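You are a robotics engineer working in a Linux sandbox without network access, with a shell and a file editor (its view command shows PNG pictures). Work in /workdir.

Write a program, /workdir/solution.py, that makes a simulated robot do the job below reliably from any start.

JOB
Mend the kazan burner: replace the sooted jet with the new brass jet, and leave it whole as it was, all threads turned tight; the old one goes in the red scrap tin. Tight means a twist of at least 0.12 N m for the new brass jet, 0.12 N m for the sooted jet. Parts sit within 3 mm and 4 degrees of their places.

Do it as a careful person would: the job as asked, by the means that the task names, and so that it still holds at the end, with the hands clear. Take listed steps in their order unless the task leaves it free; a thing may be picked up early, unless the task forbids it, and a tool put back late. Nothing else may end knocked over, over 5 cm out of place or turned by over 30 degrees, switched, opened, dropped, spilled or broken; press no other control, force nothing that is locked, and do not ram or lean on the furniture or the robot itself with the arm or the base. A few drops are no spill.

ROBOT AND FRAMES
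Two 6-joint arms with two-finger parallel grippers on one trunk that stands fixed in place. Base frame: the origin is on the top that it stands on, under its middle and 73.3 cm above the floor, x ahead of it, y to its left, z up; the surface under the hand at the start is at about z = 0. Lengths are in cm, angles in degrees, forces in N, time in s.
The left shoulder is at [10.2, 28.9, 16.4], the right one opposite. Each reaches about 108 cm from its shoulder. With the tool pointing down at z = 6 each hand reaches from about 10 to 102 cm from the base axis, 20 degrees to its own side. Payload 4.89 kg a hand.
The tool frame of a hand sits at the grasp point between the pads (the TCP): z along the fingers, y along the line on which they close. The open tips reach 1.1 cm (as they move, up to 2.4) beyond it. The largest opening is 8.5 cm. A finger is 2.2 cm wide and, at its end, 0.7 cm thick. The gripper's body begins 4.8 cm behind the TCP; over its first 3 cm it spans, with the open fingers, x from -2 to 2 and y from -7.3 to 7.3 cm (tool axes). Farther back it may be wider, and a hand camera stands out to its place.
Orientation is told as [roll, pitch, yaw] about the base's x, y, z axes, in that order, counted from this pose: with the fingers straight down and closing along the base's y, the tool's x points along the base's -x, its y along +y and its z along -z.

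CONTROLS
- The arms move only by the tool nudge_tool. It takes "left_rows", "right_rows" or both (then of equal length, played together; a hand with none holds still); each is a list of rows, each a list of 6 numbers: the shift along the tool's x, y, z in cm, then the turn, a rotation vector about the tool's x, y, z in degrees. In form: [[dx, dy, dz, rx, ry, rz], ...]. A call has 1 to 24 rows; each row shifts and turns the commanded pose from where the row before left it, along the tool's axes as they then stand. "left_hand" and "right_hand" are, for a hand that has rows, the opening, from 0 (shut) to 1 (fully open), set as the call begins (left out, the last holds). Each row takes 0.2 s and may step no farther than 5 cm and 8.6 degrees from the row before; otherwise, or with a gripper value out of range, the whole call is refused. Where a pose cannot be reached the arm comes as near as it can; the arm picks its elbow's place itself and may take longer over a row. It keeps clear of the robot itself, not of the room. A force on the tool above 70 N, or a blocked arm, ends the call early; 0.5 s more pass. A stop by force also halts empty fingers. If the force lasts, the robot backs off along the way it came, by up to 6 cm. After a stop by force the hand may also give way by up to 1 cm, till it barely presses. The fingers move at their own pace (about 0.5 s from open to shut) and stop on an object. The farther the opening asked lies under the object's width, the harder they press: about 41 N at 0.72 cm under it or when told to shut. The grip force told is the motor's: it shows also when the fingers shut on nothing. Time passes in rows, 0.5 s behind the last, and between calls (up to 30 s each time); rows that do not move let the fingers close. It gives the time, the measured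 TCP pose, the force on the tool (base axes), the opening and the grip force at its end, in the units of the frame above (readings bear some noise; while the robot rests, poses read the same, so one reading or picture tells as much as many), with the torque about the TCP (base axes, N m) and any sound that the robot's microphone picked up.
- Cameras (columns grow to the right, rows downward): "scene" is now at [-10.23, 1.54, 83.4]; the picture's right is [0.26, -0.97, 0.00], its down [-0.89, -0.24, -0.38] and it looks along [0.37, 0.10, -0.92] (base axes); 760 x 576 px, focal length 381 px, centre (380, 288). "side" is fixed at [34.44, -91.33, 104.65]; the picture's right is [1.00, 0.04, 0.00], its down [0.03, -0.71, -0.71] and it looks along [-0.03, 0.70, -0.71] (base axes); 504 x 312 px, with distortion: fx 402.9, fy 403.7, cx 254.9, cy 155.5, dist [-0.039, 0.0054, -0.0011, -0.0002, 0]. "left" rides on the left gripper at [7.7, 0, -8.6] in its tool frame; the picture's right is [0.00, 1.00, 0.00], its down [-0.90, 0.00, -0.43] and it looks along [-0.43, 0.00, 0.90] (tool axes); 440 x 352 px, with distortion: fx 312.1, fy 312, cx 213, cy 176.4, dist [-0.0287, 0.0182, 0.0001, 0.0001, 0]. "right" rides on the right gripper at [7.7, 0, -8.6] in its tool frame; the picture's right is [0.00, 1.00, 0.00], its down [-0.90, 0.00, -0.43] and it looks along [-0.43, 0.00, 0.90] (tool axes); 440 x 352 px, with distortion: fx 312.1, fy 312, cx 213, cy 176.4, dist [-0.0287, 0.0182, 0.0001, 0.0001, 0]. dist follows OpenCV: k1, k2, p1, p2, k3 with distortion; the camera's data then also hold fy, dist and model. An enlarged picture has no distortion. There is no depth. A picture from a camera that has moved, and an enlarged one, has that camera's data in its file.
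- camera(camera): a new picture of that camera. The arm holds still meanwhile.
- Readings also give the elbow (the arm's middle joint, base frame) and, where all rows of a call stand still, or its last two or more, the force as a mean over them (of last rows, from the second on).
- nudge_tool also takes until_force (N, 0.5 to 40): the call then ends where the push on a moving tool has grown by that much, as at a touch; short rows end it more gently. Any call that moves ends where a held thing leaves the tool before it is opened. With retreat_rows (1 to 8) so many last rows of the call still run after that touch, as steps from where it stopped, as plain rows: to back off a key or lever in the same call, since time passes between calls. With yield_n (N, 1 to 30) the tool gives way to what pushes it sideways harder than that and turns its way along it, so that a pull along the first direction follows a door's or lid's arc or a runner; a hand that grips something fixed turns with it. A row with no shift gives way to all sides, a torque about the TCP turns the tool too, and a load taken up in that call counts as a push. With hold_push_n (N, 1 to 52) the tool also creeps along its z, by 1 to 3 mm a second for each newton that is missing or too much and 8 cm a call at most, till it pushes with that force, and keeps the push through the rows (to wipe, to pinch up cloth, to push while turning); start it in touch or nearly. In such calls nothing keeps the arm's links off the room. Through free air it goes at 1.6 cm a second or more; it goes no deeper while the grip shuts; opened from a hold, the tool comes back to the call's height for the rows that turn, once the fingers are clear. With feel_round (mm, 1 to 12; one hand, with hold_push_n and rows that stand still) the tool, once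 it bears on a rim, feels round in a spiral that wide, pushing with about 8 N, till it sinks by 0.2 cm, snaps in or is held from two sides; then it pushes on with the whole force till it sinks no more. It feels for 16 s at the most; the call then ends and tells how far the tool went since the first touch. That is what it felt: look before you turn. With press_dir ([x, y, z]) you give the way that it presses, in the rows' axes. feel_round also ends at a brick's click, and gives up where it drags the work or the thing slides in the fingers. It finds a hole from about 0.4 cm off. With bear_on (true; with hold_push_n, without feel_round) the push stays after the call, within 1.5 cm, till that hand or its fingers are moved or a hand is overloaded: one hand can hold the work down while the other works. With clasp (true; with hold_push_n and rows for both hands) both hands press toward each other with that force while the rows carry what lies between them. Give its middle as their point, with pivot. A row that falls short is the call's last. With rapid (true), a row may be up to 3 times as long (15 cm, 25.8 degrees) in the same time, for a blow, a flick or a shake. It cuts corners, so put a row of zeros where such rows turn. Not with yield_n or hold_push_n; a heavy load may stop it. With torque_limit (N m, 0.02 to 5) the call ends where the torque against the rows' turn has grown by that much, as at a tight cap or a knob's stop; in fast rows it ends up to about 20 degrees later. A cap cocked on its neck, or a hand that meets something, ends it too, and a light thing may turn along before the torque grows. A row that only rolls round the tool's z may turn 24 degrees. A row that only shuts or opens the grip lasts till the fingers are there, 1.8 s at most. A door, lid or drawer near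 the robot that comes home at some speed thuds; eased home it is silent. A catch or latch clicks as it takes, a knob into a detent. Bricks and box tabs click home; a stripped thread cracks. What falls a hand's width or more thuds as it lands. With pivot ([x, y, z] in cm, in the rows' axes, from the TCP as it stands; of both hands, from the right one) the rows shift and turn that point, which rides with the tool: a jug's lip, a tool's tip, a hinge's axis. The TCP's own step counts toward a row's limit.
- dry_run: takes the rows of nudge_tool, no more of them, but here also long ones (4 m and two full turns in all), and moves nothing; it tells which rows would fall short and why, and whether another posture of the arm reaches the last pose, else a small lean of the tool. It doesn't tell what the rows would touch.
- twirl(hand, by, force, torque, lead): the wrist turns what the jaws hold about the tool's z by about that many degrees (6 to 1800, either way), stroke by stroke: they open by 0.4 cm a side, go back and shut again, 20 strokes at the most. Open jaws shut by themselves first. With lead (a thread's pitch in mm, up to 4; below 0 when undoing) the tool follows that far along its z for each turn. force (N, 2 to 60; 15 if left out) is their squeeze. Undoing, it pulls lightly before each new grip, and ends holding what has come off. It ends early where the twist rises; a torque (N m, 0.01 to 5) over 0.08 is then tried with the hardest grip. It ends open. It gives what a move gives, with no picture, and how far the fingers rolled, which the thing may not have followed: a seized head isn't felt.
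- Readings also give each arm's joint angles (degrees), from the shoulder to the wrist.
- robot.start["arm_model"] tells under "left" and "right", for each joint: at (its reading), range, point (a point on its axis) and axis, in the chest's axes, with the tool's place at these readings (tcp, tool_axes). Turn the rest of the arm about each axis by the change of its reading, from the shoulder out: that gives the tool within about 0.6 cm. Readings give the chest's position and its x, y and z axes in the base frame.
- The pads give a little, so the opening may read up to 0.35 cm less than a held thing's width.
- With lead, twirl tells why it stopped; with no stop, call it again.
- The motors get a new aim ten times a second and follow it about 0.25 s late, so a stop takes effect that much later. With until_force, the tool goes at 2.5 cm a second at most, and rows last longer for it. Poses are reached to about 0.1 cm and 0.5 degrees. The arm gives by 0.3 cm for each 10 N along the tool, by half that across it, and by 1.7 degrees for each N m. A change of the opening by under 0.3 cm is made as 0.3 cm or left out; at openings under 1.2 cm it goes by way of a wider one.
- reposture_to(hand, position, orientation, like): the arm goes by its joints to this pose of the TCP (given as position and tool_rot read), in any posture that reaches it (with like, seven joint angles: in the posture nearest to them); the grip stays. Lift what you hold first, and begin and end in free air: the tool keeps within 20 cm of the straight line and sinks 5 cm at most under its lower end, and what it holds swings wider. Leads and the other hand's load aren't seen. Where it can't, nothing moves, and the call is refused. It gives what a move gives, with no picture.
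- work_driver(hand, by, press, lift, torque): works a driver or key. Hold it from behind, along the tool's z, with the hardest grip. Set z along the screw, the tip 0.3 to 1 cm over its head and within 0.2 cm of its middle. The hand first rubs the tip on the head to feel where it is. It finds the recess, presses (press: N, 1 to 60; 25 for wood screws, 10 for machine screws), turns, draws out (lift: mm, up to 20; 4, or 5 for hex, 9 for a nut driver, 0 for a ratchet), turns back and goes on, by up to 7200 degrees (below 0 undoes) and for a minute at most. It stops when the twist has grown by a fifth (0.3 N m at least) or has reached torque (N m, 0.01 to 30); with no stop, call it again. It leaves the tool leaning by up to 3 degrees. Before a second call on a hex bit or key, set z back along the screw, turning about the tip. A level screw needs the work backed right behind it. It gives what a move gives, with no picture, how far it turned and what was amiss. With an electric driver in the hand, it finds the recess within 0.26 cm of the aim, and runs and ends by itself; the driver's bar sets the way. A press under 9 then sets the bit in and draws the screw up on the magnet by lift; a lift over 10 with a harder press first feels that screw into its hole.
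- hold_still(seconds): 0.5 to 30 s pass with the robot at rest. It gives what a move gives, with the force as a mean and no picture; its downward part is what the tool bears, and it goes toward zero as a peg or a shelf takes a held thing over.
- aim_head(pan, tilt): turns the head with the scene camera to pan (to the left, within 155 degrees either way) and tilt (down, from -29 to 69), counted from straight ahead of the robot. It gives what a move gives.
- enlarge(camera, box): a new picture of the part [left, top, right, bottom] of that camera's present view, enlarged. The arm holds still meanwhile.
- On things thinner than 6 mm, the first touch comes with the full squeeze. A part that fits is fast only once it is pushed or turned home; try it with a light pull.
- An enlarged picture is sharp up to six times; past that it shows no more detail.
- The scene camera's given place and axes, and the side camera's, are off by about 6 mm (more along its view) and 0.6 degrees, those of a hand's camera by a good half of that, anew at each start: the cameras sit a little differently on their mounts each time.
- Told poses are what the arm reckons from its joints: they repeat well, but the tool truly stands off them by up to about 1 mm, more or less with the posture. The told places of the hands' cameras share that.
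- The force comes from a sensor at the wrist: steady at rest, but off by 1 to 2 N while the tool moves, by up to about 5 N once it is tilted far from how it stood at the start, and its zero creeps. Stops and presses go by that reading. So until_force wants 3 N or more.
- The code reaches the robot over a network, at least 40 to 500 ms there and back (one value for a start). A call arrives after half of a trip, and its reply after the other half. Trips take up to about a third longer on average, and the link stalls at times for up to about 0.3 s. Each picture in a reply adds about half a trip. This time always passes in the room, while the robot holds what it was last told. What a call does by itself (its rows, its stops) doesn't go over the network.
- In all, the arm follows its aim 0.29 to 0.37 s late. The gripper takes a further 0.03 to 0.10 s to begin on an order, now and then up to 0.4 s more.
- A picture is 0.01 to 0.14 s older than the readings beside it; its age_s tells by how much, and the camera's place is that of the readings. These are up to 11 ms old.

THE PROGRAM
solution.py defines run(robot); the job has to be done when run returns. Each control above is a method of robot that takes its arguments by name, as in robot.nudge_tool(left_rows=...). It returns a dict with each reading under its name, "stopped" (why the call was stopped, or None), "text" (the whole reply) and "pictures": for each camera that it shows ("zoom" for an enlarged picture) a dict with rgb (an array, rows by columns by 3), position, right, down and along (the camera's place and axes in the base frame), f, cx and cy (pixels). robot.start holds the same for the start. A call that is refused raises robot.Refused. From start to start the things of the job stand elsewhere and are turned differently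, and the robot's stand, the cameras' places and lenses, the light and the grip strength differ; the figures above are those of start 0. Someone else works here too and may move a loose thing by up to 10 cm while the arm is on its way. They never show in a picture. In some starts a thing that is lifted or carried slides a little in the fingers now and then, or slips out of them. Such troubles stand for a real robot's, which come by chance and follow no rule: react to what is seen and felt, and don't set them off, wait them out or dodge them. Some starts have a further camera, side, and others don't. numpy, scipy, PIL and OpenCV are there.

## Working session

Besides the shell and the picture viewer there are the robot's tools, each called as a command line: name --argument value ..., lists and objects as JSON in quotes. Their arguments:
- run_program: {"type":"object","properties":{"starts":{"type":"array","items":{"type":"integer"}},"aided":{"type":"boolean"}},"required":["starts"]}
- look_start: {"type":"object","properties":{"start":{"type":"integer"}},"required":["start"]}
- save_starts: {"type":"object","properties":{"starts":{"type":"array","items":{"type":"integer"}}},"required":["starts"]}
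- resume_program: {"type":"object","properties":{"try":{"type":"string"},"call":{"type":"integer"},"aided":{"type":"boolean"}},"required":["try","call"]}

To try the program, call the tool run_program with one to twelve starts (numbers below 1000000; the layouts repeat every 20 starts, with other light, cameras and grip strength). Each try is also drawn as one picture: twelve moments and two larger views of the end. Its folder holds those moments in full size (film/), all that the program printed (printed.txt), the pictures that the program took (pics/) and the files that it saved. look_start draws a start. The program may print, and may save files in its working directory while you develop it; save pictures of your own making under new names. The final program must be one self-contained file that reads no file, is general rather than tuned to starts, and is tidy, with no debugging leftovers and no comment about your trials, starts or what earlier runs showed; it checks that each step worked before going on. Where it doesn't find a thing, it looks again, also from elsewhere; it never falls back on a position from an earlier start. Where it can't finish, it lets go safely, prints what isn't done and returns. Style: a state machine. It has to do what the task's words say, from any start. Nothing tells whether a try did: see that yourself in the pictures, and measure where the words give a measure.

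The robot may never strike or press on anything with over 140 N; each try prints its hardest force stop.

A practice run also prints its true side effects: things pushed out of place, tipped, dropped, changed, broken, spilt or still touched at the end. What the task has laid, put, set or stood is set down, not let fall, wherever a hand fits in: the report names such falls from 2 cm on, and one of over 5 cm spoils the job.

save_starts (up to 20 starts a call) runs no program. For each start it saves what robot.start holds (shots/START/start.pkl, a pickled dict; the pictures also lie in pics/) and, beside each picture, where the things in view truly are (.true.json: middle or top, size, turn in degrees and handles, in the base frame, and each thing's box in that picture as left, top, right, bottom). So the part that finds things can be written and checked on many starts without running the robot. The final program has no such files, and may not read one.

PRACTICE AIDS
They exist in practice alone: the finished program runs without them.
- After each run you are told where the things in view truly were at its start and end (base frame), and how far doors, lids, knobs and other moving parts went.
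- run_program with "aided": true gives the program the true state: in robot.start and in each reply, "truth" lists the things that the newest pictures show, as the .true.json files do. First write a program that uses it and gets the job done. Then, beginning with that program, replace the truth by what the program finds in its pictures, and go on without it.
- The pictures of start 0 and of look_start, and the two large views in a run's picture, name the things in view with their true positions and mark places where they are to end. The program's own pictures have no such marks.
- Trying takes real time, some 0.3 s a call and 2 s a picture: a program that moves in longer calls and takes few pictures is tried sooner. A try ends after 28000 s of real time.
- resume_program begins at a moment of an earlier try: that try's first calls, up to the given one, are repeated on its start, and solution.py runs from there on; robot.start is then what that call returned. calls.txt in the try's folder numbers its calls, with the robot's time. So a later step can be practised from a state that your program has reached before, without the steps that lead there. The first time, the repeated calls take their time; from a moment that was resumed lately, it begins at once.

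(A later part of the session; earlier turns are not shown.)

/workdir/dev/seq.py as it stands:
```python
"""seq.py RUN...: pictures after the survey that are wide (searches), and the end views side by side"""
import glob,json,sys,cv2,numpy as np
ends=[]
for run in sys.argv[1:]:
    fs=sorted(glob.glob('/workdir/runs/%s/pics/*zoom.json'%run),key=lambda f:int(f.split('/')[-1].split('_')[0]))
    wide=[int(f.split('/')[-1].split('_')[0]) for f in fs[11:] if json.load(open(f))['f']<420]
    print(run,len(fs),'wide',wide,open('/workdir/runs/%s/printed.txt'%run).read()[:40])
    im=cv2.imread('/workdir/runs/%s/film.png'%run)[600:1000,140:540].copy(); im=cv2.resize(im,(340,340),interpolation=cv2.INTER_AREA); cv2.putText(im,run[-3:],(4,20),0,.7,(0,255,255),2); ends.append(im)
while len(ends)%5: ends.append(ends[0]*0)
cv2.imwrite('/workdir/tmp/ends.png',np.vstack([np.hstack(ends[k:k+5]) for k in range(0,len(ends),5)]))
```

View /workdir/tmp/a.png

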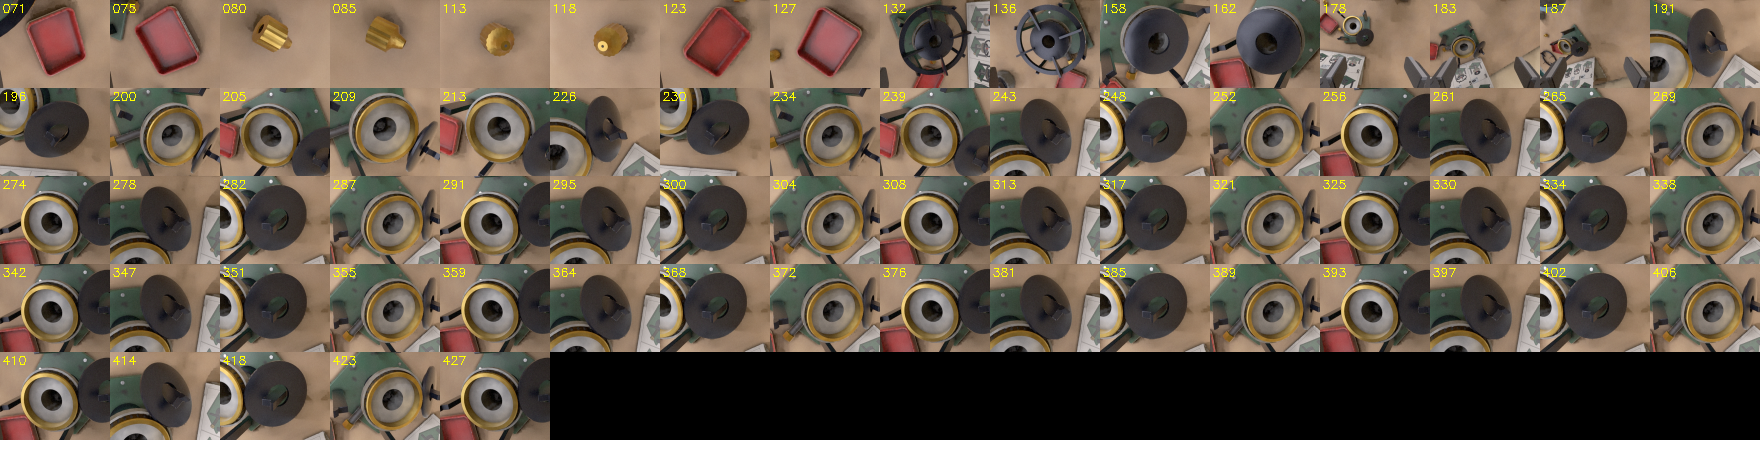

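```bash
cd /workdir; sed -n 125,165p runs/067_start412/calls.txt | tr '\n' ';'; echo; ls runs/067_start412/pics | head -60 | tr '\n' ' '; echo; cat runs/067_start418/printed.txt; ls runs/067_start418/film; wc -l runs/067_start418/calls.txt; grep -v -E 'nudge_tool$|enlarge$|dry_run$|camera$' runs/067_start418/calls.txt | head -40; python3 dev/seq.py $(cd runs; ls -d 066_* 067_*)
```

```text
125 226.1 s nudge_tool;126 226.5 s dry_run;127 231.2 s nudge_tool;128 232.4 s nudge_tool;129 232.7 s enlarge;130 233.1 s dry_run;131 235.8 s nudge_tool;132 237.0 s nudge_tool;133 237.3 s enlarge;134 240.5 s dry_run;135 240.8 s dry_run;136 244.3 s nudge_tool;137 245.6 s nudge_tool;138 247.4 s nudge_tool;139 249.7 s nudge_tool;140 251.4 s nudge_tool;141 256.4 s dry_run;142 260.0 s nudge_tool;143 261.8 s nudge_tool;144 262.1 s dry_run;145 264.8 s nudge_tool;146 266.1 s nudge_tool;147 266.4 s enlarge;148 266.8 s dry_run;149 269.8 s nudge_tool;150 271.1 s nudge_tool;151 271.3 s enlarge;152 271.8 s dry_run;153 275.2 s nudge_tool;154 276.5 s nudge_tool;155 276.8 s enlarge;156 280.2 s dry_run;157 283.7 s nudge_tool;158 284.9 s nudge_tool;159 285.3 s enlarge;160 285.8 s dry_run;161 289.0 s nudge_tool;162 290.3 s nudge_tool;163 290.6 s enlarge;164 293.7 s dry_run;165 296.6 s nudge_tool;
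000_left.json 000_left.png 000_right.json 000_right.png 000_scene.json 000_scene.png 000_side.json 000_side.png 007_zoom.json 007_zoom.png 012_zoom.json 012_zoom.png 024_zoom.json 024_zoom.png 029_zoom.json 029_zoom.png 034_zoom.json 034_zoom.png 039_zoom.json 039_zoom.png 044_zoom.json 044_zoom.png 049_zoom.json 049_zoom.png 055_zoom.json 055_zoom.png 060_zoom.json 060_zoom.png 066_zoom.json 066_zoom.png 071_zoom.json 071_zoom.png 075_zoom.json 075_zoom.png 080_zoom.json 080_zoom.png 085_zoom.json 085_zoom.png 113_zoom.json 113_zoom.png 118_zoom.json 118_zoom.png 123_zoom.json 123_zoom.png 127_zoom.json 127_zoom.png 132_zoom.json 132_zoom.png 136_zoom.json 136_zoom.png 158_zoom.json 158_zoom.png 162_zoom.json 162_zoom.png 178_zoom.json 178_zoom.png 183_zoom.json 183_zoom.png 187_zoom.json 187_zoom.png 
The burner is whole again with the new jet tight, and the old jet is in the tin.
00_0s.png
01_38s.png
02_70s.png
03_116s.png
04_167s.png
05_238s.png
06_380s.png
07_525s.png
08_797s.png
09_961s.png
10_1126s.png
11_1289s.png
532 runs/067_start418/calls.txt
272 614.8 s twirl
275 673.0 s twirl
315 796.9 s twirl
331 861.9 s twirl
066_start400 67 wide [] The burner is whole again with the new j
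066_start401 66 wide [156, 161, 165] The burner is whole again with the new j
066_start402 61 wide [] The burner is whole again with the new j
066_start403 68 wide [204, 209, 213] The burner is whole again with the new j
066_start404 77 wide [178, 182, 187, 220, 225, 229] The burner is whole again with the new j
066_start405 63 wide [] The burner is whole again with the new j
066_start406 72 wide [145, 149, 154] The burner is whole again with the new j
066_start407 63 wide [] The burner is whole again with the new j
066_start408 63 wide [] The burner is whole again with the new j
066_start409 68 wide [229, 234, 238] The burner is whole again with the new j
067_start410 99 wide [426, 430, 435, 448, 452, 456, 460, 464, 468, 473, 502, 506, 511, 739, 743, 748] The burner is whole again with the new j
067_start411 65 wide [] The burner is whole again with the new j
067_start412 80 wide [178, 183, 187] Stopped (flame cap: no success with "the
067_start413 69 wide [504, 509, 513] The burner is whole again with the new j
067_start414 65 wide [] The burner is whole again with the new j
067_start415 70 wide [102, 107, 111] The burner is whole again with the new j
067_start416 67 wide [] The burner is whole again with the new j
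067_start417 70 wide [384, 388, 392] The burner is whole again with the new j
067_start418 72 wide [260, 264, 268] The burner is whole again with the new j
067_start419 75 wide [210, 214, 218, 495, 499, 503] The burner is whole again with the new j
```

View /workdir/runs/067_start418/film.png

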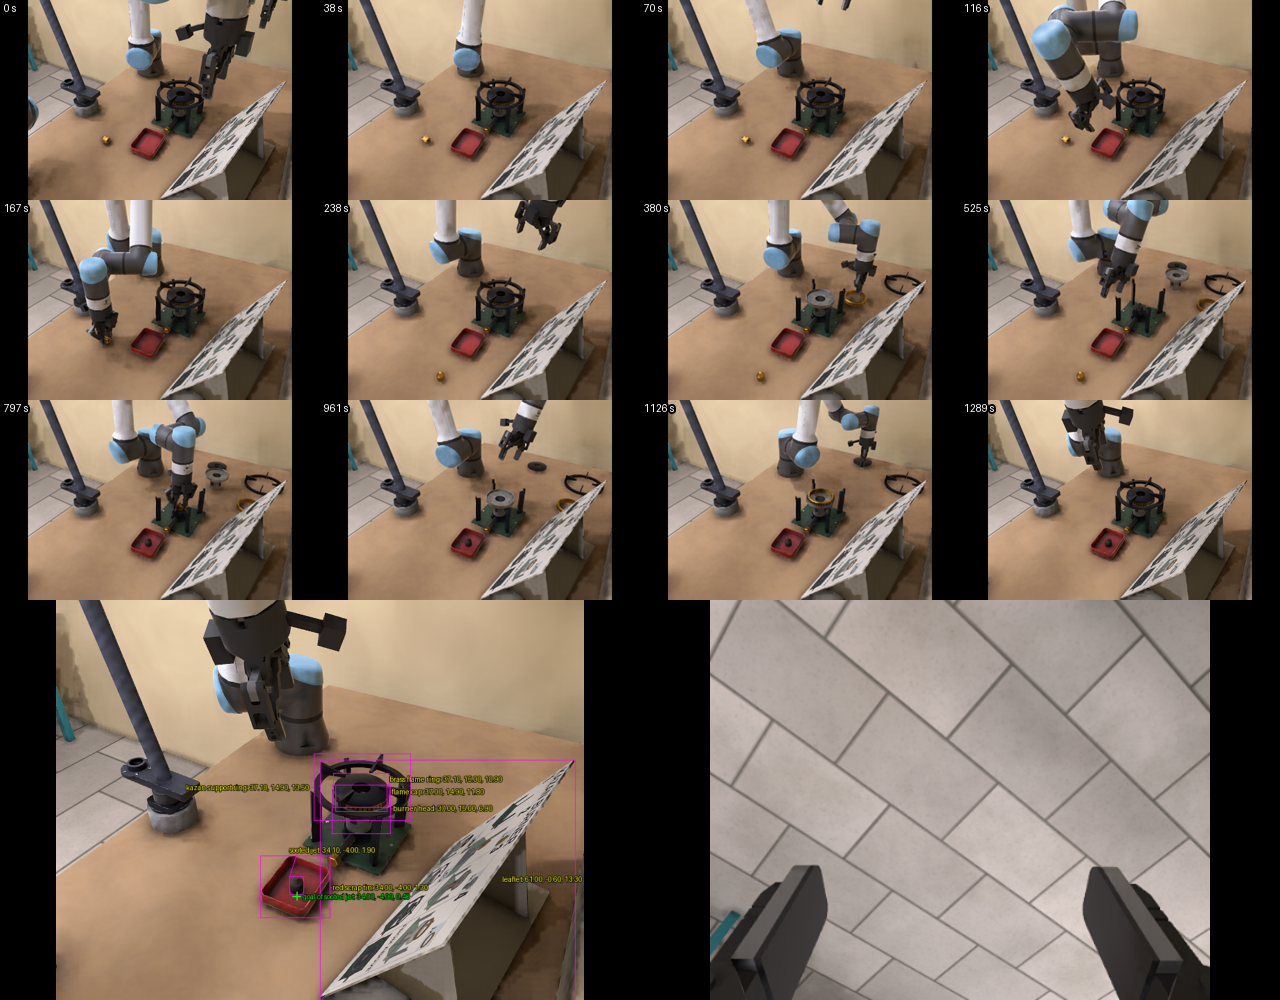

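```bash
cd /workdir; cat src/s7_job.py
```

```text
# ------------------------------------------------------------------------------------- the job

THREAD_PITCH = 1.25
TIGHT = 0.25
PROOF = 0.17


class GiveUp(Exception):
    """The job cannot be carried on."""


class Job:
    """The state machine. Each state is a method that returns the next state, or None at the end."""
    MOST_STEPS, MOST_TRIES, MOST_TURNS, LENIENCY = 900, 12, 4, 0.13

    def __init__(self, robot):
        arms = [Arm(robot, side) for side in ('left', 'right')]
        self.world, self.views = World(arms), []
        self.scout, self.helper = (Scout(arm, self.world) for arm in arms)
        self.arm, self.planner = self.scout.arm, self.scout.planner
        self.thing = self.goal = self.way = self.grip = self.just_seated = None
        self.doubted, self.fresh, self.last_seen, self.tries = [], set(), {}, Counter()
        self.fallen, self.jet_tight = set(), False

    def run(self):
        state = self.make_room
        try:
            for _ in range(self.MOST_STEPS):
                state = state()
                if state is None:
                    return
            raise GiveUp('too many steps')
        except Exception as reason:
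            self.give_up(reason)

    # ---- helpers

    def count_try(self, what):
        self.tries[self.thing, what] += 1
        if self.tries[self.thing, what] > self.MOST_TRIES:
            raise GiveUp(f'{self.thing.name}: no success with "{what}"')
        return self.tries[self.thing, what]

    def doubt(self, *models):
        self.doubted += models

    def refresh(self, *models):
        """The state that looks at the first of these not seen since the hand last touched anything, or None."""
        for model in models:
            if model not in self.fresh:
                self.thing = model
                return self.locate
        return None

    def in_place(self, part):
        """Whether a part sits on its seat. Once it was set there often, more of its offset is put down to the eye."""
        slack = 0.03 * np.clip(self.tries[part, SEAT] - 4, 0, 4)
        return part in self.world.poses and self.world.seated(part, slack)

    def errand(self):
        """The next thing to handle and what to do with it, or None when all is done."""
        world = self.world
        if not self.jet_tight:
            order = STACK[::-1]
            if not world.on_stud(NEW_JET):
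                order.insert(len(order) if NEW_JET in world.near(world.base.p, 11) else 0, NEW_JET)
            for model in order:
                if not world.standing(model):
                    return model, TABLE
            if world.on_stud(OLD_JET):
                return OLD_JET, LOOSEN
        if not world.in_tin(OLD_JET) or OLD_JET in self.fallen:
            return OLD_JET, IN_TIN
        if not self.jet_tight:
            return NEW_JET, TIGHTEN if world.on_stud(NEW_JET) else SEAT
        for level, part in enumerate(STACK):
            if not self.in_place(part) or part in self.fallen:
                for upper in reversed(STACK[level + 1:]):
                    if not world.standing(upper):
                        return upper, TABLE
                return part, SEAT if world.poses[part].tilt < 15 else TABLE
        return None

    def take_hold(self, grip, pick):
        """Comes down onto a thing, feeling for it, and tells whether the fingers got round it."""
        self.fresh.clear()
        back = self.planner.standoff(pick)
        if self.scout.travel(back + 2 * Z, grip.opening):
            return False
        stop = self.arm.follow([back], 0.5, until_force=6) or self.arm.follow([pick], 0.5, until_force=4)
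        if stop is None or (stop == TOUCHED and length(self.arm.tool.p - pick.p) < 0.35):
            return True
        self.arm.follow([back, back + 3 * Z], 1.0)
        return False

    def let_go(self, opening, leeway=0.0):
        self.grip = None
        self.arm.set_fingers(opening)
        self.arm.follow([self.planner.standoff(self.arm.tool, leeway)], 0.8)

    def hold_on_stud(self, rise):
        """Brings the open fingers round the jet on the stud, in line with its thread."""
        upright = self.world.seat(self.thing) + rise * Z
        for _, grip in self.planner.picks(self.thing, upright, self.thing.straight_grips)[:1]:
            if self.take_hold(grip, upright @ grip.tool):
                return grip
        self.doubt(self.thing)
        return None

    def holding(self):
        return abs(self.arm.opening - self.grip.width) < 0.6

    def comes_free(self):
        """Whether a light pull lifts the held jet off the stud."""
        return self.arm.follow([self.arm.tool + Z], 0.25, until_force=12) in (None, LOST)

    # ---- states that find things

    def make_room(self):
        """The right arm looks over its half of the table, and then swings out of the way."""
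        right = self.helper.arm
        self.arm.rise(0, 40, 8.5)
        right.rise(0, 40, 8.5)
        self.views = self.helper.overview()
        self.helper.travel(Pose(right.root * [1, 1, 0] + 58 * heading(-140) + 40 * Z, turn(-140 * Z) @ DOWN))
        return self.survey

    def survey(self):
        """Finds the burner from above."""
        scout = self.scout
        for places in (None, scout.SECOND_LOOK):
            self.views += scout.overview(places)
            ring = scout.find_ring(self.views)
            if ring and scout.calibrate(ring):
                return self.map_table
        raise GiveUp('the burner was not found')

    def map_table(self):
        """Finds the tin and the new jet from above, and maps the table that is free of unknown things."""
        scout, world, views = self.scout, self.world, self.views
        self.thing = TIN
        while not (tins := scout.sightings(TIN, views)):
            self.count_try('search')
            views = scout.overview() + scout.overview(scout.SECOND_LOOK)
            self.views = self.views + views
        world.poses[TIN] = tins[0].pose
        world.free = FreeSpace(self.views, world.bodies())
        self.last_seen[NEW_JET] = world.base
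        for seen in scout.sightings(NEW_JET, views)[:1]:
            world.poses[NEW_JET] = seen.pose
            world.free = FreeSpace(self.views, world.bodies())
        world.free.carve(scout.look_back())
        self.doubt(TIN, NEW_JET)
        return self.choose

    def locate(self):
        """Looks at the thing where it was last known to be."""
        thing = self.thing
        if thing in self.world.poses:
            if self.scout.examine(thing, self.world.poses[thing], self.LENIENCY):
                return self.found
            self.last_seen[thing] = self.world.poses.pop(thing)
        return self.search

    def search(self):
        """Seeks a lost thing round where it was, and then over the whole table."""
        failures = self.count_try('search') - 1
        leniency = self.LENIENCY * min(1, failures / 3)
        seen = self.scout.seek(self.thing, self.last_seen[self.thing], failures % 2, leniency)
        return self.found if seen else self.search

    def found(self):
        self.fresh.add(self.thing)
        self.doubted = [model for model in self.doubted if model is not self.thing]
        self.tries[self.thing, 'search'] = 0
        if self.thing is self.just_seated:
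            self.planner.correct_aim(self.thing)
            self.just_seated = None
        going_back = self.thing is HEAD and self.jet_tight and self.world.poses[HEAD].tilt < 5
        return self.read_ports if going_back and self.tries[HEAD, SEAT] < self.MOST_TURNS else self.choose

    def read_ports(self):
        """Only its air ports tell whether the head is turned as it was."""
        self.scout.read_ports()
        return self.choose

    # ---- states that decide

    def choose(self):
        """Looks at whatever is in doubt and in sight, then at what the next errand needs, and takes that up."""
        self.thing = next((model for model in self.doubted if not self.world.hidden(model)), None)
        if self.thing:
            return self.locate
        errand = self.errand()
        if errand is None:
            return self.refresh(RING, CAP, TIN, OLD_JET) or self.finish
        self.thing = self.world.topmost(errand[0])
        self.goal = errand[1] if self.thing is errand[0] else TABLE
        needed = [TIN, OLD_JET] if self.thing is OLD_JET else [self.thing]
        return self.refresh(*needed) or self.begin

    def begin(self):
        self.count_try(self.goal)
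        return {LOOSEN: self.loosen, TIGHTEN: self.tighten}.get(self.goal, self.plan)

    def plan(self):
        """Picks a place for the errand, and a grip unless the thing is held already."""
        self.way = self.planner.way(self.thing, self.goal, self.grip)
        if self.way:
            return self.carry if self.grip else self.grasp
        if self.goal != TABLE:
            self.planner.blocked.append((self.world.poses[self.thing].p * [1, 1, 0], 3.0))
            self.goal = TABLE
            return self.plan
        if self.grip:
            raise GiveUp(f'no place for the {self.thing.name}')
        return self.drag

    # ---- states that move things

    def grasp(self):
        grip = self.way.grip
        if self.take_hold(grip, self.way.pick):
            if abs(self.arm.set_fingers(0) - grip.width) < 0.35:
                self.grip = grip
                rise = (self.arm.tool.p - self.way.pick.p)[2]
                self.way = self.way._replace(place=self.way.place + rise * Z)
                return self.carry
            self.let_go(grip.opening)
        self.planner.failed[grip.tool] += 1
        self.doubt(self.thing)
        return self.choose

    def drag(self):
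        """No grip fits round the thing: the fingertips draw it a little toward open space."""
        self.count_try('drag')
        self.fallen.discard(self.thing)
        self.fresh.clear()
        for tool, shift in self.planner.drags(self.thing):
            if self.scout.travel(self.planner.standoff(tool), 0) is None:
                if self.arm.follow([tool + 0.5 * Z, tool + -0.6 * Z], 0.3, until_force=4) == TOUCHED:
                    self.arm.follow([None] * 4 + [self.arm.tool + shift], 0.2, hold_push_n=11)
                self.arm.follow([self.planner.standoff(self.arm.tool) + 0.5 * Z], 0.8)
                break
        self.doubt(self.thing, *self.world.near(self.world.poses[self.thing].p, 3))
        return self.choose

    def carry(self):
        """Takes the thing, low and over nothing, to just above its place."""
        route = self.planner.route(self.way.place, self.grip.width, (self.thing, self.grip))
        stop = (self.arm.follow(route, 1.8) or self.arm.settle(route[-1])) if route else SHORT
        if stop == LOST or not self.holding():
            return self.dropped
        return self.divert if stop else self.set_down

    def set_down(self):
        """Lowers the thing until its place bears it, and feels for its seat where it meets a rim."""
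        way, threaded = self.way, self.goal == SEAT and self.thing is NEW_JET
        stop = self.arm.follow([way.place + -0.8 * Z], 0.22, until_force=8 if self.thing in STACK else 4)
        sank = False
        if stop == TOUCHED and self.goal == SEAT and (threaded or self.arm.tool.p[2] > way.place.p[2] + 0.55):
            sank = self.arm.feel_round()
        if stop == LOST or not self.holding():
            return self.dropped
        early = self.arm.tool.p[2] - way.place.p[2]
        if threaded and sank and early < 1.1:
            return self.start_thread
        amiss = self.comes_free() if threaded else early > 1.0 and self.count_try('place') % 2
        if amiss:
            return self.divert
        leeway = self.thing.leeway(way.target)
        self.let_go(way.grip.opening, leeway)
        self.world.poses[self.thing] = self.thing.toppled(way.target) if leeway else way.target
        self.fallen.discard(self.thing)
        self.just_seated = self.thing if self.goal == SEAT and not threaded else None
        if self.goal != TABLE or stop != TOUCHED or abs(early) > 0.3 or leeway:
            self.doubt(self.thing)
        return self.choose

    def divert(self):
        """Something is in the way of the held thing: it goes elsewhere on the table for now."""
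        self.count_try('divert')
        place = self.way.target.p * [1, 1, 0]
        self.planner.blocked.append((place, 3.0))
        self.doubt(self.thing, *self.world.near(place, 15))
        self.arm.rise(2)
        self.goal = TABLE
        return self.plan

    def dropped(self):
        """The thing has left the fingers: it, and whatever it may have hit, must be found anew."""
        landing = self.world.landing(self.thing, self.arm.tool @ self.grip.tool.inverse())
        self.arm.rise(10, opening=self.grip.opening)
        self.grip = None
        self.world.poses.pop(self.thing)
        self.last_seen[self.thing] = landing
        self.fallen.add(self.thing)
        self.tries[self.thing, self.goal] -= 1
        self.count_try('hold')
        self.doubt(self.thing, *self.world.near(landing.p, 14))
        return self.choose

    # ---- states that turn the jets

    def loosen(self):
        """Unscrews the old jet until a light pull lifts it, and keeps hold of it."""
        grip = self.hold_on_stud(0)
        if grip is None:
            return self.choose
        for attempt, torque in enumerate((0.6, 0.3, 0.3, 0.6)):
            self.arm.twirl(by=-1800, lead=-THREAD_PITCH, force=30, torque=torque)
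            if attempt == 0:
                self.scout.true_up(self.arm.tool.p)
            self.arm.set_fingers(0)
            if self.comes_free():
                self.grip, self.goal = grip, IN_TIN
                return self.plan if self.holding() else self.dropped
        self.let_go(grip.opening)
        self.doubt(OLD_JET)
        return self.choose

    def start_thread(self):
        """Turns the new jet under a light push until it has taken the thread."""
        self.arm.play([[0.0, 0.0, 0.0, 0.0, 0.0, 12.0]] * 5, hold_push_n=5, torque_limit=0.3)
        self.arm.twirl(by=500, lead=THREAD_PITCH, force=20, torque=TIGHT)
        self.let_go(self.way.grip.opening)
        self.world.poses[NEW_JET] = self.way.target + 0.2 * Z
        self.doubt(NEW_JET)
        return self.choose

    def tighten(self):
        """Screws the new jet home, and proves it by a twist with a hard grip."""
        grip = self.hold_on_stud(0.3)
        if grip is None:
            return self.choose
        if 'rose' in self.arm.twirl(by=1500, lead=THREAD_PITCH, force=20, torque=TIGHT):
            self.arm.set_fingers(0)
            self.jet_tight = self.arm.play([[0.0, 0.0, 0.0, 0.0, 0.0, 0.4]] * 15, torque_limit=PROOF) == TWISTED
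        self.let_go(grip.opening)
        self.world.poses[NEW_JET] = self.world.seat(NEW_JET)
        self.doubt(NEW_JET)
        return self.choose

    # ---- last states

    def finish(self):
        self.arm.rise(0, 38)
        print('The burner is whole again with the new jet tight, and the old jet is in the tin.')

    def give_up(self, reason):
        """Sets down what is held, clears the hand and tells what is left undone."""
        world = self.world
        if self.grip:
            self.arm.follow([self.arm.tool + -self.arm.tool.p[2] * Z], 0.5, until_force=8)
            self.let_go(self.grip.opening)
            world.poses.pop(self.thing, None)
        self.arm.rise(0, 38)
        undone = [] if self.jet_tight else ['the new jet is not tight on the burner']
        if not world.in_tin(OLD_JET):
            undone.append('the old jet is not in the tin')
        undone += [f'the {part.name} is not in its place' for part in STACK if world.base and not self.in_place(part)]
        print(f'Stopped ({reason}). Not done: {"; ".join(undone) or "the last check"}.')


def run(robot):
    Job(robot).run()
```

```bash
cd /workdir; cat dev/sheet.py; python3 dev/sheet.py 067_start418; sed -n 200,275p runs/067_start418/calls.txt | tr '\n' ';'; echo; ls runs/067_start418/pics | sed 's/\..*//' | uniq | tr '\n' ' '
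```

```text
import glob,cv2,numpy as np,sys
rows=[]
for run in sys.argv[1:]:
    fs=sorted(glob.glob('/workdir/runs/%s/pics/*zoom.png'%run),key=lambda f:int(f.split('/')[-1].split('_')[0]))
    ims=[]
    for f in fs[11:]:
        im=cv2.imread(f); im=(255*(im/255.)**.7).astype('u1'); im=cv2.resize(im,(110,88),interpolation=cv2.INTER_AREA)
        cv2.putText(im,f.split('/')[-1].split('_')[0],(2,12),0,.4,(0,255,255),1); ims.append(im)
    while len(ims)%16: ims.append(ims[0]*0)
    rows+=[np.hstack(ims[k:k+16]) for k in range(0,len(ims),16)]
    bar=np.full((14,1760,3),255,'u1'); rows.append(bar)
cv2.imwrite('/workdir/tmp/a.png',np.vstack(rows))
200 405.9 s nudge_tool;201 407.3 s nudge_tool;202 407.8 s enlarge;203 412.9 s dry_run;204 413.3 s dry_run;205 415.9 s nudge_tool;206 417.4 s nudge_tool;207 419.5 s nudge_tool;208 421.9 s nudge_tool;209 423.6 s nudge_tool;210 427.9 s dry_run;211 434.0 s nudge_tool;212 436.2 s nudge_tool;213 437.7 s nudge_tool;214 441.2 s nudge_tool;215 443.2 s nudge_tool;216 443.8 s dry_run;217 447.0 s nudge_tool;218 448.5 s nudge_tool;219 449.0 s enlarge;220 449.6 s dry_run;221 452.9 s nudge_tool;222 454.4 s nudge_tool;223 454.9 s enlarge;224 455.5 s dry_run;225 459.2 s nudge_tool;226 460.6 s nudge_tool;227 461.1 s enlarge;228 465.8 s dry_run;229 469.3 s nudge_tool;230 471.0 s nudge_tool;231 471.4 s enlarge;232 472.1 s dry_run;233 475.0 s nudge_tool;234 476.6 s nudge_tool;235 477.1 s enlarge;236 481.3 s dry_run;237 481.8 s dry_run;238 482.4 s dry_run;239 486.6 s nudge_tool;240 488.5 s nudge_tool;241 490.6 s nudge_tool;242 493.1 s nudge_tool;243 495.4 s nudge_tool;244 496.1 s dry_run;245 500.1 s nudge_tool;246 501.6 s nudge_tool;247 506.0 s nudge_tool;248 507.7 s nudge_tool;249 509.8 s nudge_tool;250 510.5 s dry_run;251 516.3 s nudge_tool;252 519.2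 s nudge_tool;253 520.7 s nudge_tool;254 521.2 s enlarge;255 521.9 s dry_run;256 524.8 s nudge_tool;257 526.2 s nudge_tool;258 526.7 s enlarge;259 528.2 s dry_run;260 531.0 s nudge_tool;261 532.5 s nudge_tool;262 533.0 s enlarge;263 533.7 s dry_run;264 536.6 s nudge_tool;265 538.1 s nudge_tool;266 538.6 s enlarge;267 541.4 s dry_run;268 544.2 s nudge_tool;269 545.7 s nudge_tool;270 547.8 s nudge_tool;271 550.5 s nudge_tool;272 614.8 s twirl;273 616.5 s nudge_tool;274 618.1 s nudge_tool;275 673.0 s twirl;
000_left 000_right 000_scene 000_side 007_zoom 012_zoom 024_zoom 030_zoom 035_zoom 040_zoom 045_zoom 051_zoom 057_zoom 062_zoom 068_zoom 073_zoom 078_zoom 083_zoom 088_zoom 132_zoom 137_zoom 158_zoom 163_zoom 185_zoom 190_zoom 211_zoom 216_zoom 237_zoom 241_zoom 260_zoom 264_zoom 268_zoom 273_zoom 277_zoom 297_zoom 302_zoom 306_zoom 310_zoom 334_zoom 338_zoom 343_zoom 347_zoom 370_zoom 374_zoom 389_zoom 393_zoom 397_zoom 401_zoom 405_zoom 410_zoom 429_zoom 434_zoom 438_zoom 442_zoom 447_zoom 451_zoom 470_zoom 474_zoom 478_zoom 482_zoom 494_zoom 498_zoom 502_zoom 507_zoom 528_zoom 532_zoom 536_zoom 540_zoom 559_zoom 563_zoom 567_zoom 572_zoom 576_zoom 580_zoom 584_zoom 588_zoom 
```

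View /workdir/tmp/a.png

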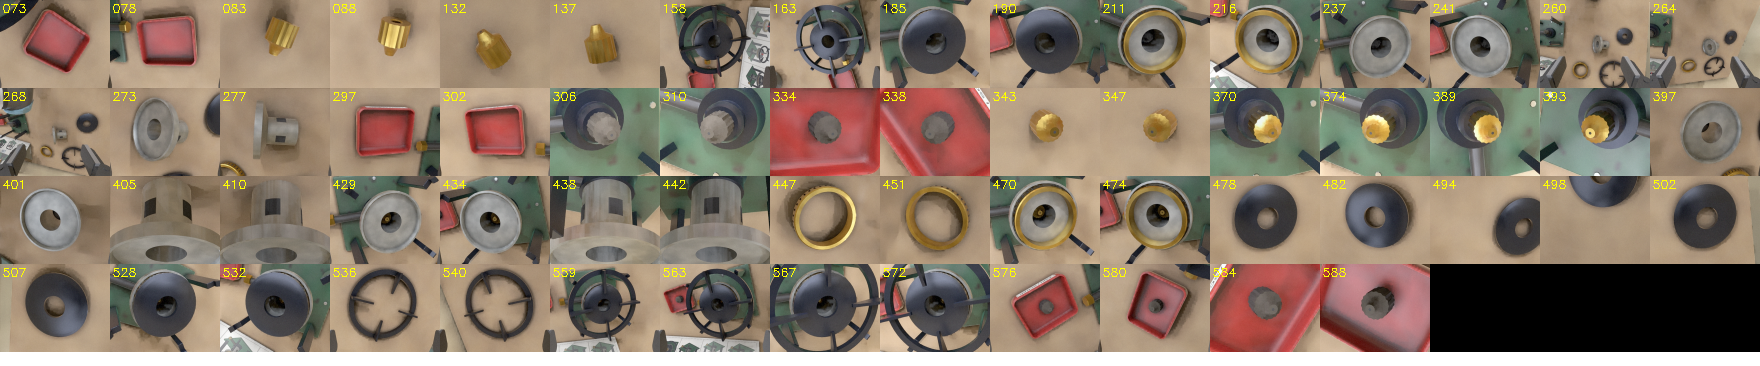

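```bash
cd /workdir; cat src/s5_plan.py
```

```text
# ------------------------------------------------------------------------------------ planning

TABLE, IN_TIN, SEAT, LOOSEN, TIGHTEN = 'the table', 'the tin', 'its seat', 'loosen', 'tighten'


class World:
    """Where everything was last seen or put."""

    def __init__(self, arms):
        self.stands = [MAST] + [Body(PEDESTAL, Pose(arm.root * [1, 1, 0]), 'grey') for arm in arms]
        self.base, self.free, self.poses = None, None, {}

    def body(self, model):
        return Body(model.shape, self.poses[model], model.colour)

    def fixtures(self):
        return self.stands + [Body(shape, self.base, colour) for colour, shape in BASE.items() if self.base]

    def bodies(self, *without):
        return [self.body(model) for model in self.poses if model not in without] + self.fixtures()

    def room(self, points, *without):
        """Distance of each point from the table and from all on it."""
        room = np.minimum(points[..., 2], nearest(self.bodies(*without), points, 9))
        return np.minimum(room, self.free.room(points)) if self.free else room

    def oddness(self, model, pose):
        """How far a pose is from bearing on something without sinking into it, or from the open table."""
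        skin = pose.world(model.shape.skin)
        astray = -self.free.bare(skin.mean(0)) if self.free else 0
        return max(astray, abs(np.minimum(skin[:, 2], nearest(self.bodies(model), skin)).min()))

    def seat(self, model):
        return self.base + model.seat * Z

    def floor(self, model, pose):
        """The height of the level surface under a thing: the tin's bottom, the burner's plate or the table."""
        middle = pose.world(model.shape.middle)
        if self.over_tin(model, middle):
            return TIN_FLOOR
        return PLATE_TOP * (np.abs(self.base.local(middle)[:2]) < PLATE_HALF).all()

    def rests(self, model, pose):
        """The poses of rest on the table, in the tin and on the burner that lie near a pose, the nearest first."""
        middle, skin, found = pose.world(model.shape.middle), pose.world(model.shape.skin), []
        alone = np.minimum(nearest(self.bodies(model), skin), self.free.bare(skin)).min() > 0.7
        for tilt, height in [*((tilt, self.floor(model, pose)) for tilt in model.rests), (0, model.seat or 0)]:
            axes = turn(unit(lean_vector(pose.axis)) * (tilt - pose.tilt)) @ pose.R
            rest = model.resting(middle, axes) + height * Z
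            found.append((max(abs((middle - rest.world(model.shape.middle))[2]),
                              np.radians(abs(tilt - pose.tilt)) * model.shape.radius), rest))
        return [rest for off, rest in cheapest(found) if off < model.play * (2.5 if alone else 1)]

    def landing(self, model, pose):
        """Where a thing would come to rest if it fell straight down from a pose."""
        if length((pose.p - self.base.p)[:2]) < 2 and pose.tilt < 20:
            return model.likest(self.seat(model), pose)
        return model.resting(pose.world(model.shape.middle), pose.R)

    def seated(self, model, slack):
        pose = self.poses[model]
        off = pose.world(model.shape.middle) - self.seat(model).world(model.shape.middle)
        twist = wrapped(pose.yaw - self.base.yaw, model.symmetry) if model.symmetry else 0
        return length(off[:2]) < 0.24 + slack and abs(off[2]) < 0.1 and pose.tilt < 1 and abs(twist) < 2.8

    def on_stud(self, jet):
        if jet not in self.poses or jet.shape is not JET:
            return False
        off = self.body(jet).middle - self.seat(jet).world(jet.shape.middle)
        return length(off[:2]) < 0.4 and abs(off[2]) < 1.0 and self.poses[jet].tilt < 15

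    def standing(self, model):
        """Whether it stands upright on the table, out of the burner's way."""
        pose = self.poses[model]
        clear = nearest(self.fixtures(), self.body(model).skin).min() > 1.5
        return pose.tilt < 5 and abs(pose.p[2]) < 0.35 and clear

    def over_tin(self, model, point):
        return model is not TIN and TIN in self.poses and (np.abs(self.poses[TIN].local(point)) < [4.6, 3.6, 2.6]).all()

    def in_tin(self, model):
        return model in self.poses and self.over_tin(model, self.body(model).middle)

    def covers(self, model):
        """For each other loose thing, the share of this one that would meet it on being lifted."""
        rising = self.body(model).skin[::3, None] + np.arange(0.8, 14, 0.15)[:, None] * Z
        return {other: (self.body(other).distance(rising, 0) < -0.08).any(1).mean()
                for other in self.poses if other not in (model, TIN) and not self.on_stud(other)}

    def hidden(self, model):
        return model in self.poses and sum(self.covers(model).values()) > 0.3

    def topmost(self, model, under=()):
        """What has to be taken first for a thing to be lifted: the top of the heap on it, or else itself."""
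        uppers = [other for other, share in self.covers(model).items() if share > 0.005 and other not in under]
        highest = max(uppers, key=lambda other: self.body(other).skin[:, 2].max(), default=None)
        return self.topmost(highest, (*under, model)) if highest else model

    def near(self, place, gap):
        """The loose things that lie within a gap of a place."""
        return [model for model in self.poses if not self.on_stud(model)
                and length((self.body(model).middle - place)[:2]) < gap + model.shape.radius]


Transfer = namedtuple('Transfer', 'cost grip pick place target')


class Planner:
    """Chooses grips, places and routes that keep the hand, the wrist and the load clear."""
    STANDOFF, MARGINS = 3.5, (3.0, 1.3, 0.3)
    MOST_TILT, MOST_LEAN = 72, 52
    CRAMPED = np.array([0, -12, 0])  # between the mast and the other arm

    def __init__(self, arm, world):
        self.arm, self.world = arm, world
        self.failed, self.blocked, self.aims = Counter(), [], defaultdict(lambda: np.zeros(3))

    def gaps(self, tool, opening, *without):
        """Clearances of the points of hand and wrist at a pose, or None where the arm cannot go."""
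        posture = self.arm.posture(tool)
        if posture is None or abs(posture.twist) > self.arm.TWIST_LIMIT:
            return None
        shape = hand_shape(opening)
        return np.concatenate([self.world.room(tool.world(shape.skin), *without) - 0.25 * (shape.grain - 0.45),
                               self.world.room(posture.links, *without) - self.arm.LINK_RADIUS])

    def standoff(self, tool, leeway=0.0):
        """The pose from which the hand comes in, and to which it draws back."""
        return tool + -(self.STANDOFF * tool.axis + leeway * unit(tool.axis * [1, 1, 0]))

    def access(self, model, tool, opening, leeway=0.0):
        """The cost of coming down to a pose and away again, infinite where something is in the way."""
        back, cost = self.standoff(tool, leeway), 0.0
        for pose in (tool, tool + 0.45 * (back.p - tool.p), back, back + 4 * Z, back + 9 * Z):
            gaps = self.gaps(pose, opening, model)
            if gaps is None or gaps.min() < 0.03:
                return np.inf
            cost += 25 * np.exp(-gaps / 1.2).mean()
        return cost

    def strain(self, tool):
        """The cost of a posture, before looking at what is round it."""
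        tilt = 180 - tool.tilt
        posture = self.arm.posture(tool) if tilt < self.MOST_TILT else None
        if posture is None or abs(posture.twist) > self.arm.TWIST_LIMIT:
            return np.inf
        return 0.04 * tilt + (posture.twist / 110) ** 2

    def picks(self, model, pose, among):
        """Those of the grips that can be taken, as (cost, grip), the best first."""
        found = []
        for grip in among:
            tool = pose @ grip.tool
            cost = grip.cost + self.strain(tool) + 2 * self.failed[grip.tool]
            if np.isfinite(cost):
                access = self.access(model, tool, grip.opening)
                if np.isinf(access):
                    grip = grip._replace(opening=round(grip.width + 0.6, 1))
                    access = self.access(model, tool, grip.opening) + 3
                found.append((cost + access, grip))
        return cheapest(found)

    def transfers(self, model, pose, picks, targets):
        """Ways to take a thing from a pose to a target, from good to poor. targets(grip) gives (cost, pose)."""
        options = []
        for cost, grip in picks:
            pick = pose @ grip.tool
            start = self.arm.attitude(pick)
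            for extra, target in targets(grip):
                place = target @ grip.tool
                extra += self.strain(place)
                if np.isfinite(extra):
                    extra += 0.02 * length(self.arm.attitude(place) - start)
                    options.append(Transfer(cost + extra, grip, pick, place, target))
        options = cheapest(options)[:900]
        for first in range(0, len(options), 60):
            yield from cheapest(
                way._replace(cost=way.cost + self.access(model, way.place, way.grip.opening, model.leeway(way.target)))
                for way in options[first:first + 60])[:3]

    def workable(self, way):
        """Asks the robot whether it reaches both ends of a way, and the poses that it comes and goes by."""
        return self.arm.reaches([pose for end in (way.pick, way.place)
                                 for pose in (end + 12 * Z, self.standoff(end) + 2 * Z, end)])

    def spots(self, model, near, gap=3.0, taken=(), count=14):
        """Free places on the table for a thing, as (cost, place). taken are (place, radius) to keep free.

        Places are dearer where the way to them passes the tin or climbs over the burner, and for a jet
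        where it could roll off the table.
        """
        world, radius, rolls = self.world, model.shape.radius, model.shape is JET
        places = lattice((0, -50, 0), (90, 90, 1), 2).reshape(-1, 3)
        room = np.minimum(world.free.bare(places), length(places - world.base.p) - 12)
        discs = [(world.body(m).middle * [1, 1, 0], m.shape.radius) for m in world.poses if m is not model]
        discs += [(stand.pose.p, 9) for stand in world.stands]
        for place, size in [*discs, *taken, *self.blocked]:
            room = np.minimum(room, length(places - place) - size)
        reach = length((places - self.arm.root)[:, :2])
        from_tin, from_burner = (length((np.linspace(near, places, 12) - pose.p)[..., :2]).min(0)
                                 for pose in (world.poses[TIN], world.base))
        flaws = [0.4 * (36 - reach), 0.7 * (reach - 65), 0.5 * (34 - length(places - self.CRAMPED)),
                 0.6 * (2.5 * radius - from_tin), 7 * np.exp((radius + gap - room) / 3.5),
                 (8 + 10 * rolls) * step_up(-from_burner, 2 - min(18, length((near - world.base.p)[:2])), 1.5),
                 0.7 * rolls * (26 - world.free.inland(places))]
        cost = 0.12 * length((places - near)[:, :2]) + np.maximum(flaws, 0).sum(0)
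        cost[(room < radius + gap) | (reach < self.arm.NEAREST + 4)] = np.inf
        found = []
        for value, place in cheapest(zip(cost, places)):
            if len(found) < count and all(length(place - other) > 5 for _, other in found):
                found.append((value, place))
        return found

    def reserved(self, model):
        """The places near the burner, and the ways there, that a thing should leave to the parts still to come off."""
        taken, base = [], self.world.base.p
        for part in itertools.takewhile(lambda part: part is not model, STACK):
            if part in self.world.poses and not self.world.standing(part):
                for _, place in self.spots(part, base, 1.5, taken, 1):
                    taken += [(point, part.shape.radius) for point in (place, (place + base) / 2)]
        return taken

    @staticmethod
    def varied(picks, count=6):
        """The best few picks for each way that the thing's axis can lie in the hand."""
        kinds = defaultdict(list)
        for cost, grip in picks:
            kinds[tuple(grip.tool.R[2].round(1))].append((cost, grip))
        return [pick for kind in kinds.values() for pick in kind[:count]]

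    @staticmethod
    def spun_for(grip, pose):
        """A tilted pose, spun about the thing's axis so that the hand lies square to it, either way up."""
        across = min(grip.tool.R.T[1::-1], key=lambda side: round(abs(side[2]), 2))
        return [pose.spun(square - bearing(across)) for square in (90, 270)]

    @staticmethod
    def lays(model, tilt, spots):
        """Poses of a thing with this tilt at the spots, facing any way, as (cost, pose)."""
        return [(cost, model.resting(place, turn(facing * Z) @ turn(tilt * Y)) + place[2] * Z)
                for cost, place in spots for facing in range(0, 360, 30)]

    def raisings(self, model, pose, picks, spots):
        """Ways to stand a thing upright at one of the spots, facing any way."""
        targets = [(cost, Pose(place, turn(yaw * Z))) for cost, place in spots
                   for yaw in pose.yaw + np.arange(0, 360, 30)]
        upright = [(cost, grip) for cost, grip in self.varied(picks) if grip.lean <= self.MOST_LEAN]
        return self.transfers(model, pose, upright, lambda grip: targets)

    def layings(self, model, pose, picks, lays):
        """Ways to lay a thing in one of these poses."""
        return self.transfers(model, pose, self.varied(picks), lambda grip: [
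            (cost, spun) for cost, laid in lays for spun in self.spun_for(grip, laid)])

    def onward(self, model, laid):
        """The cost of standing up a thing that lies in a pose, infinite where that cannot be done."""
        picks = self.picks(model, laid, [grip for grip in model.grips if grip.lean <= self.MOST_LEAN])[:2]
        ways = self.raisings(model, laid, picks, [(0, laid.world(model.shape.middle) * [1, 1, 0])])
        return next((way.cost for way in itertools.islice(ways, 2) if self.workable(way)), np.inf)

    def to_table(self, model, pose, picks):
        """Ways to stand a thing upright on the table, and after them ways to bring it nearer to that."""
        yield from self.raisings(model, pose, picks, self.spots(model, pose.p, 3.0, self.reserved(model)))
        yield from self.raisings(model, pose, picks, self.spots(model, pose.p, 1.5))
        here = [(pose.p * [1, 1, 0], -3)]
        spots = self.spots(model, pose.p, 8.0, here, 4) + self.spots(model, pose.p, 3.0, here, 4)
        for tilt in model.halfways:
            lays = self.lays(model, tilt, spots)
            if tilt % 180 and tilt in model.rests:
                lays = cheapest((cost + self.onward(model, laid), laid) for cost, laid in lays)
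            yield from self.layings(model, pose, picks, lays)

    def to_tin(self, model, pose, picks):
        """Ways to put a thing in the middle of the tin, standing or lying."""
        spots = [(0, self.world.poses[TIN].p * [1, 1, 0] + TIN_FLOOR * Z)]
        return heapq.merge(self.raisings(model, pose, picks, spots),
                           self.layings(model, pose, picks, self.lays(model, 90, spots)), key=lambda way: way.cost)

    def correct_aim(self, model):
        """Shifts the aim at a part's seat against the miss that was just seen there."""
        miss = (self.world.body(model).middle - self.world.base.p) * [1, 1, 0]
        if length(miss) < 0.6:
            self.aims[model] = np.clip(self.aims[model] - 0.6 * miss, -0.2, 0.2)

    def to_seat(self, model, pose, picks):
        """Ways to the thing's seat on the burner, preferring the turn that it had there."""
        seat = self.world.seat(model) + self.aims[model]
        targets = [(6 * (model in STACK and angle > 0), seat.spun(angle))
                   for angle in range(0, 360, model.symmetry or 5)]
        return self.transfers(model, pose, picks[:16], lambda grip: targets)

    def crowding(self, model, shift):
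        """How hemmed in a thing would be on its way through a shift, and how hard to take after it."""
        world, pose = self.world, self.world.poses[model]
        skin = pose.world(model.shape.skin[::3])
        skin = skin[skin[:, 2] > skin[:, 2].min() + 0.4] + np.linspace(0.15, 1, 8)[:, None, None] * shift
        room = np.minimum(nearest(world.bodies(model), skin), world.free.bare(skin))
        easiest = min([30] + [cost for cost, _ in self.picks(model, pose + shift, model.grips[::2])])
        return np.exp(-room).mean() + 2 * max(0, -room.min()) + easiest / 30 + 0.03 * length(shift)

    def drags(self, model):
        """Poses with the shut fingertips on top of a hemmed-in thing, each with a shift toward open space."""
        body = self.world.body(model)
        top = body.skin[np.argmax(body.skin[:, 2] - 0.3 * length((body.skin - body.middle)[:, :2]))]
        leans = [0 * Z] + [lean * heading(angle) for lean in (15, 30, 45) for angle in range(0, 360, 45)]
        tools = [Pose(top, turn(lean) @ turn(yaw * Z) @ DOWN) @ Pose(-tip_reach(0) * Z)
                 for lean in leans for yaw in range(0, 360, 20)]
        tools = cheapest((self.strain(tool) + self.access(model, tool, 0), tool) for tool in tools)[:60]
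        spot = tuple(np.round(body.middle / 2))
        angles = [(min(self.crowding(model, far * heading(angle)) for far in (3, 6, 11))
                   + 0.3 * self.failed[spot, angle], angle) for angle in range(0, 360, 30)]
        for _, angle in cheapest(angles):
            self.failed[spot, angle] += 1
            shift = 3 * heading(angle)
            for _, tool in cheapest((cost + self.access(model, tool + shift, 0), tool) for cost, tool in tools)[:2]:
                yield tool + -0.1 * shift, shift

    def way(self, model, goal, grip=None):
        """The best way to take a thing to a goal, with any grip or with the one that holds it, or None."""
        pose = self.arm.tool @ grip.tool.inverse() if grip else self.world.poses[model]
        ways = {TABLE: self.to_table, IN_TIN: self.to_tin, SEAT: self.to_seat}[goal]
        kinds = [model.straight_grips] if goal == SEAT else [model.grips, model.spare_grips]
        choices = [[(0, grip)]] if grip else (self.picks(model, pose, among) for among in kinds)
        return next((way for picks in choices if picks for way in ways(model, pose, picks) if self.workable(way)), None)

    def lowest(self, tool, points, floor, margin, without):
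        """The least height, not under the floor, to which the tool can come down with this margin."""
        height = max(floor, 45.0)
        while height > floor:
            pose = tool + (height - tool.p[2]) * Z
            spare = self.world.room(pose.world(points), *without).min() - margin
            if spare < 0.1:
                break
            height = max(floor, height - min(spare, 4.0))
        return height

    def detour(self, end, opening, load, margin, bulge):
        """A route that bulges sideways by so much and climbs over what is in its way, as (cost, poses)."""
        start = self.arm.tool
        poses = self.arm.blend(start, end, margin + 0.4, self.arm.ROW_TURN * min(0.95, margin))
        side = bulge * unit(np.cross(Z, end.p - start.p))
        poses = [pose + side * np.sin(angle) for pose, angle in zip(poses, np.linspace(0, np.pi, len(poses)))]
        points, without = hand_shape(opening).skin, ()
        floors = np.array([pose.p[2] for pose in poses])
        if load:
            model, grip = load
            held = grip.tool.local(model.shape.skin)
            points, without = np.vstack([points, held, held + grip.depth * Z]), (model,)
            floors[1:-1] = floors.min()
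        safe = np.array([self.lowest(pose, points, floor, margin, without) for pose, floor in zip(poses, floors)])
        heights = np.minimum(np.maximum.accumulate(safe), np.maximum.accumulate(safe[::-1])[::-1])
        heights = ndimage.maximum_filter1d(heights, 3)
        path = [pose + (height - pose.p[2]) * Z for pose, height in zip(poses, heights)]
        postures = [self.arm.posture(pose) for pose in path[1:-1]]
        tight = sum(posture is None or self.world.room(posture.links, *without).min() < self.arm.LINK_RADIUS
                    for posture in postures)
        pause = [None] * int(heights[0] > start.p[2] + 0.5)
        return (50 * tight + (heights.mean() + heights.max() + 0.25 * abs(bulge) if load else 0),
                path[:1] + pause + path[1:] + [None, end + (safe[-1] - end.p[2]) * Z])

    def detours(self, end, opening, load, margin):
        """Routes with this margin, from good to poor."""
        direct = self.detour(end, opening, load, margin, 0)
        if direct[0] < 15:
            yield direct
        bulges = both_ways(5, 10, 20) if length((end.p - self.arm.tool.p)[:2]) > 12 else ()
        yield from cheapest([direct] + [self.detour(end, opening, load, margin, bulge) for bulge in bulges])

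    def route(self, end, opening, load=None):
        """Poses that the arm can follow to a place above the end, or None; with a load, as low as may be.

        load is the thing held and its grip. It is given room to hang from the very fingertips.
        The margin is narrowed only where the arm cannot make the first climb that a wider one asks for.
        """
        for margin in self.MARGINS[bool(load):]:
            for _, poses in self.detours(end, opening, load, margin):
                if self.arm.reaches(poses + [end]):
                    return poses
            if self.arm.reaches(poses[:1]):
                break
        return None
```

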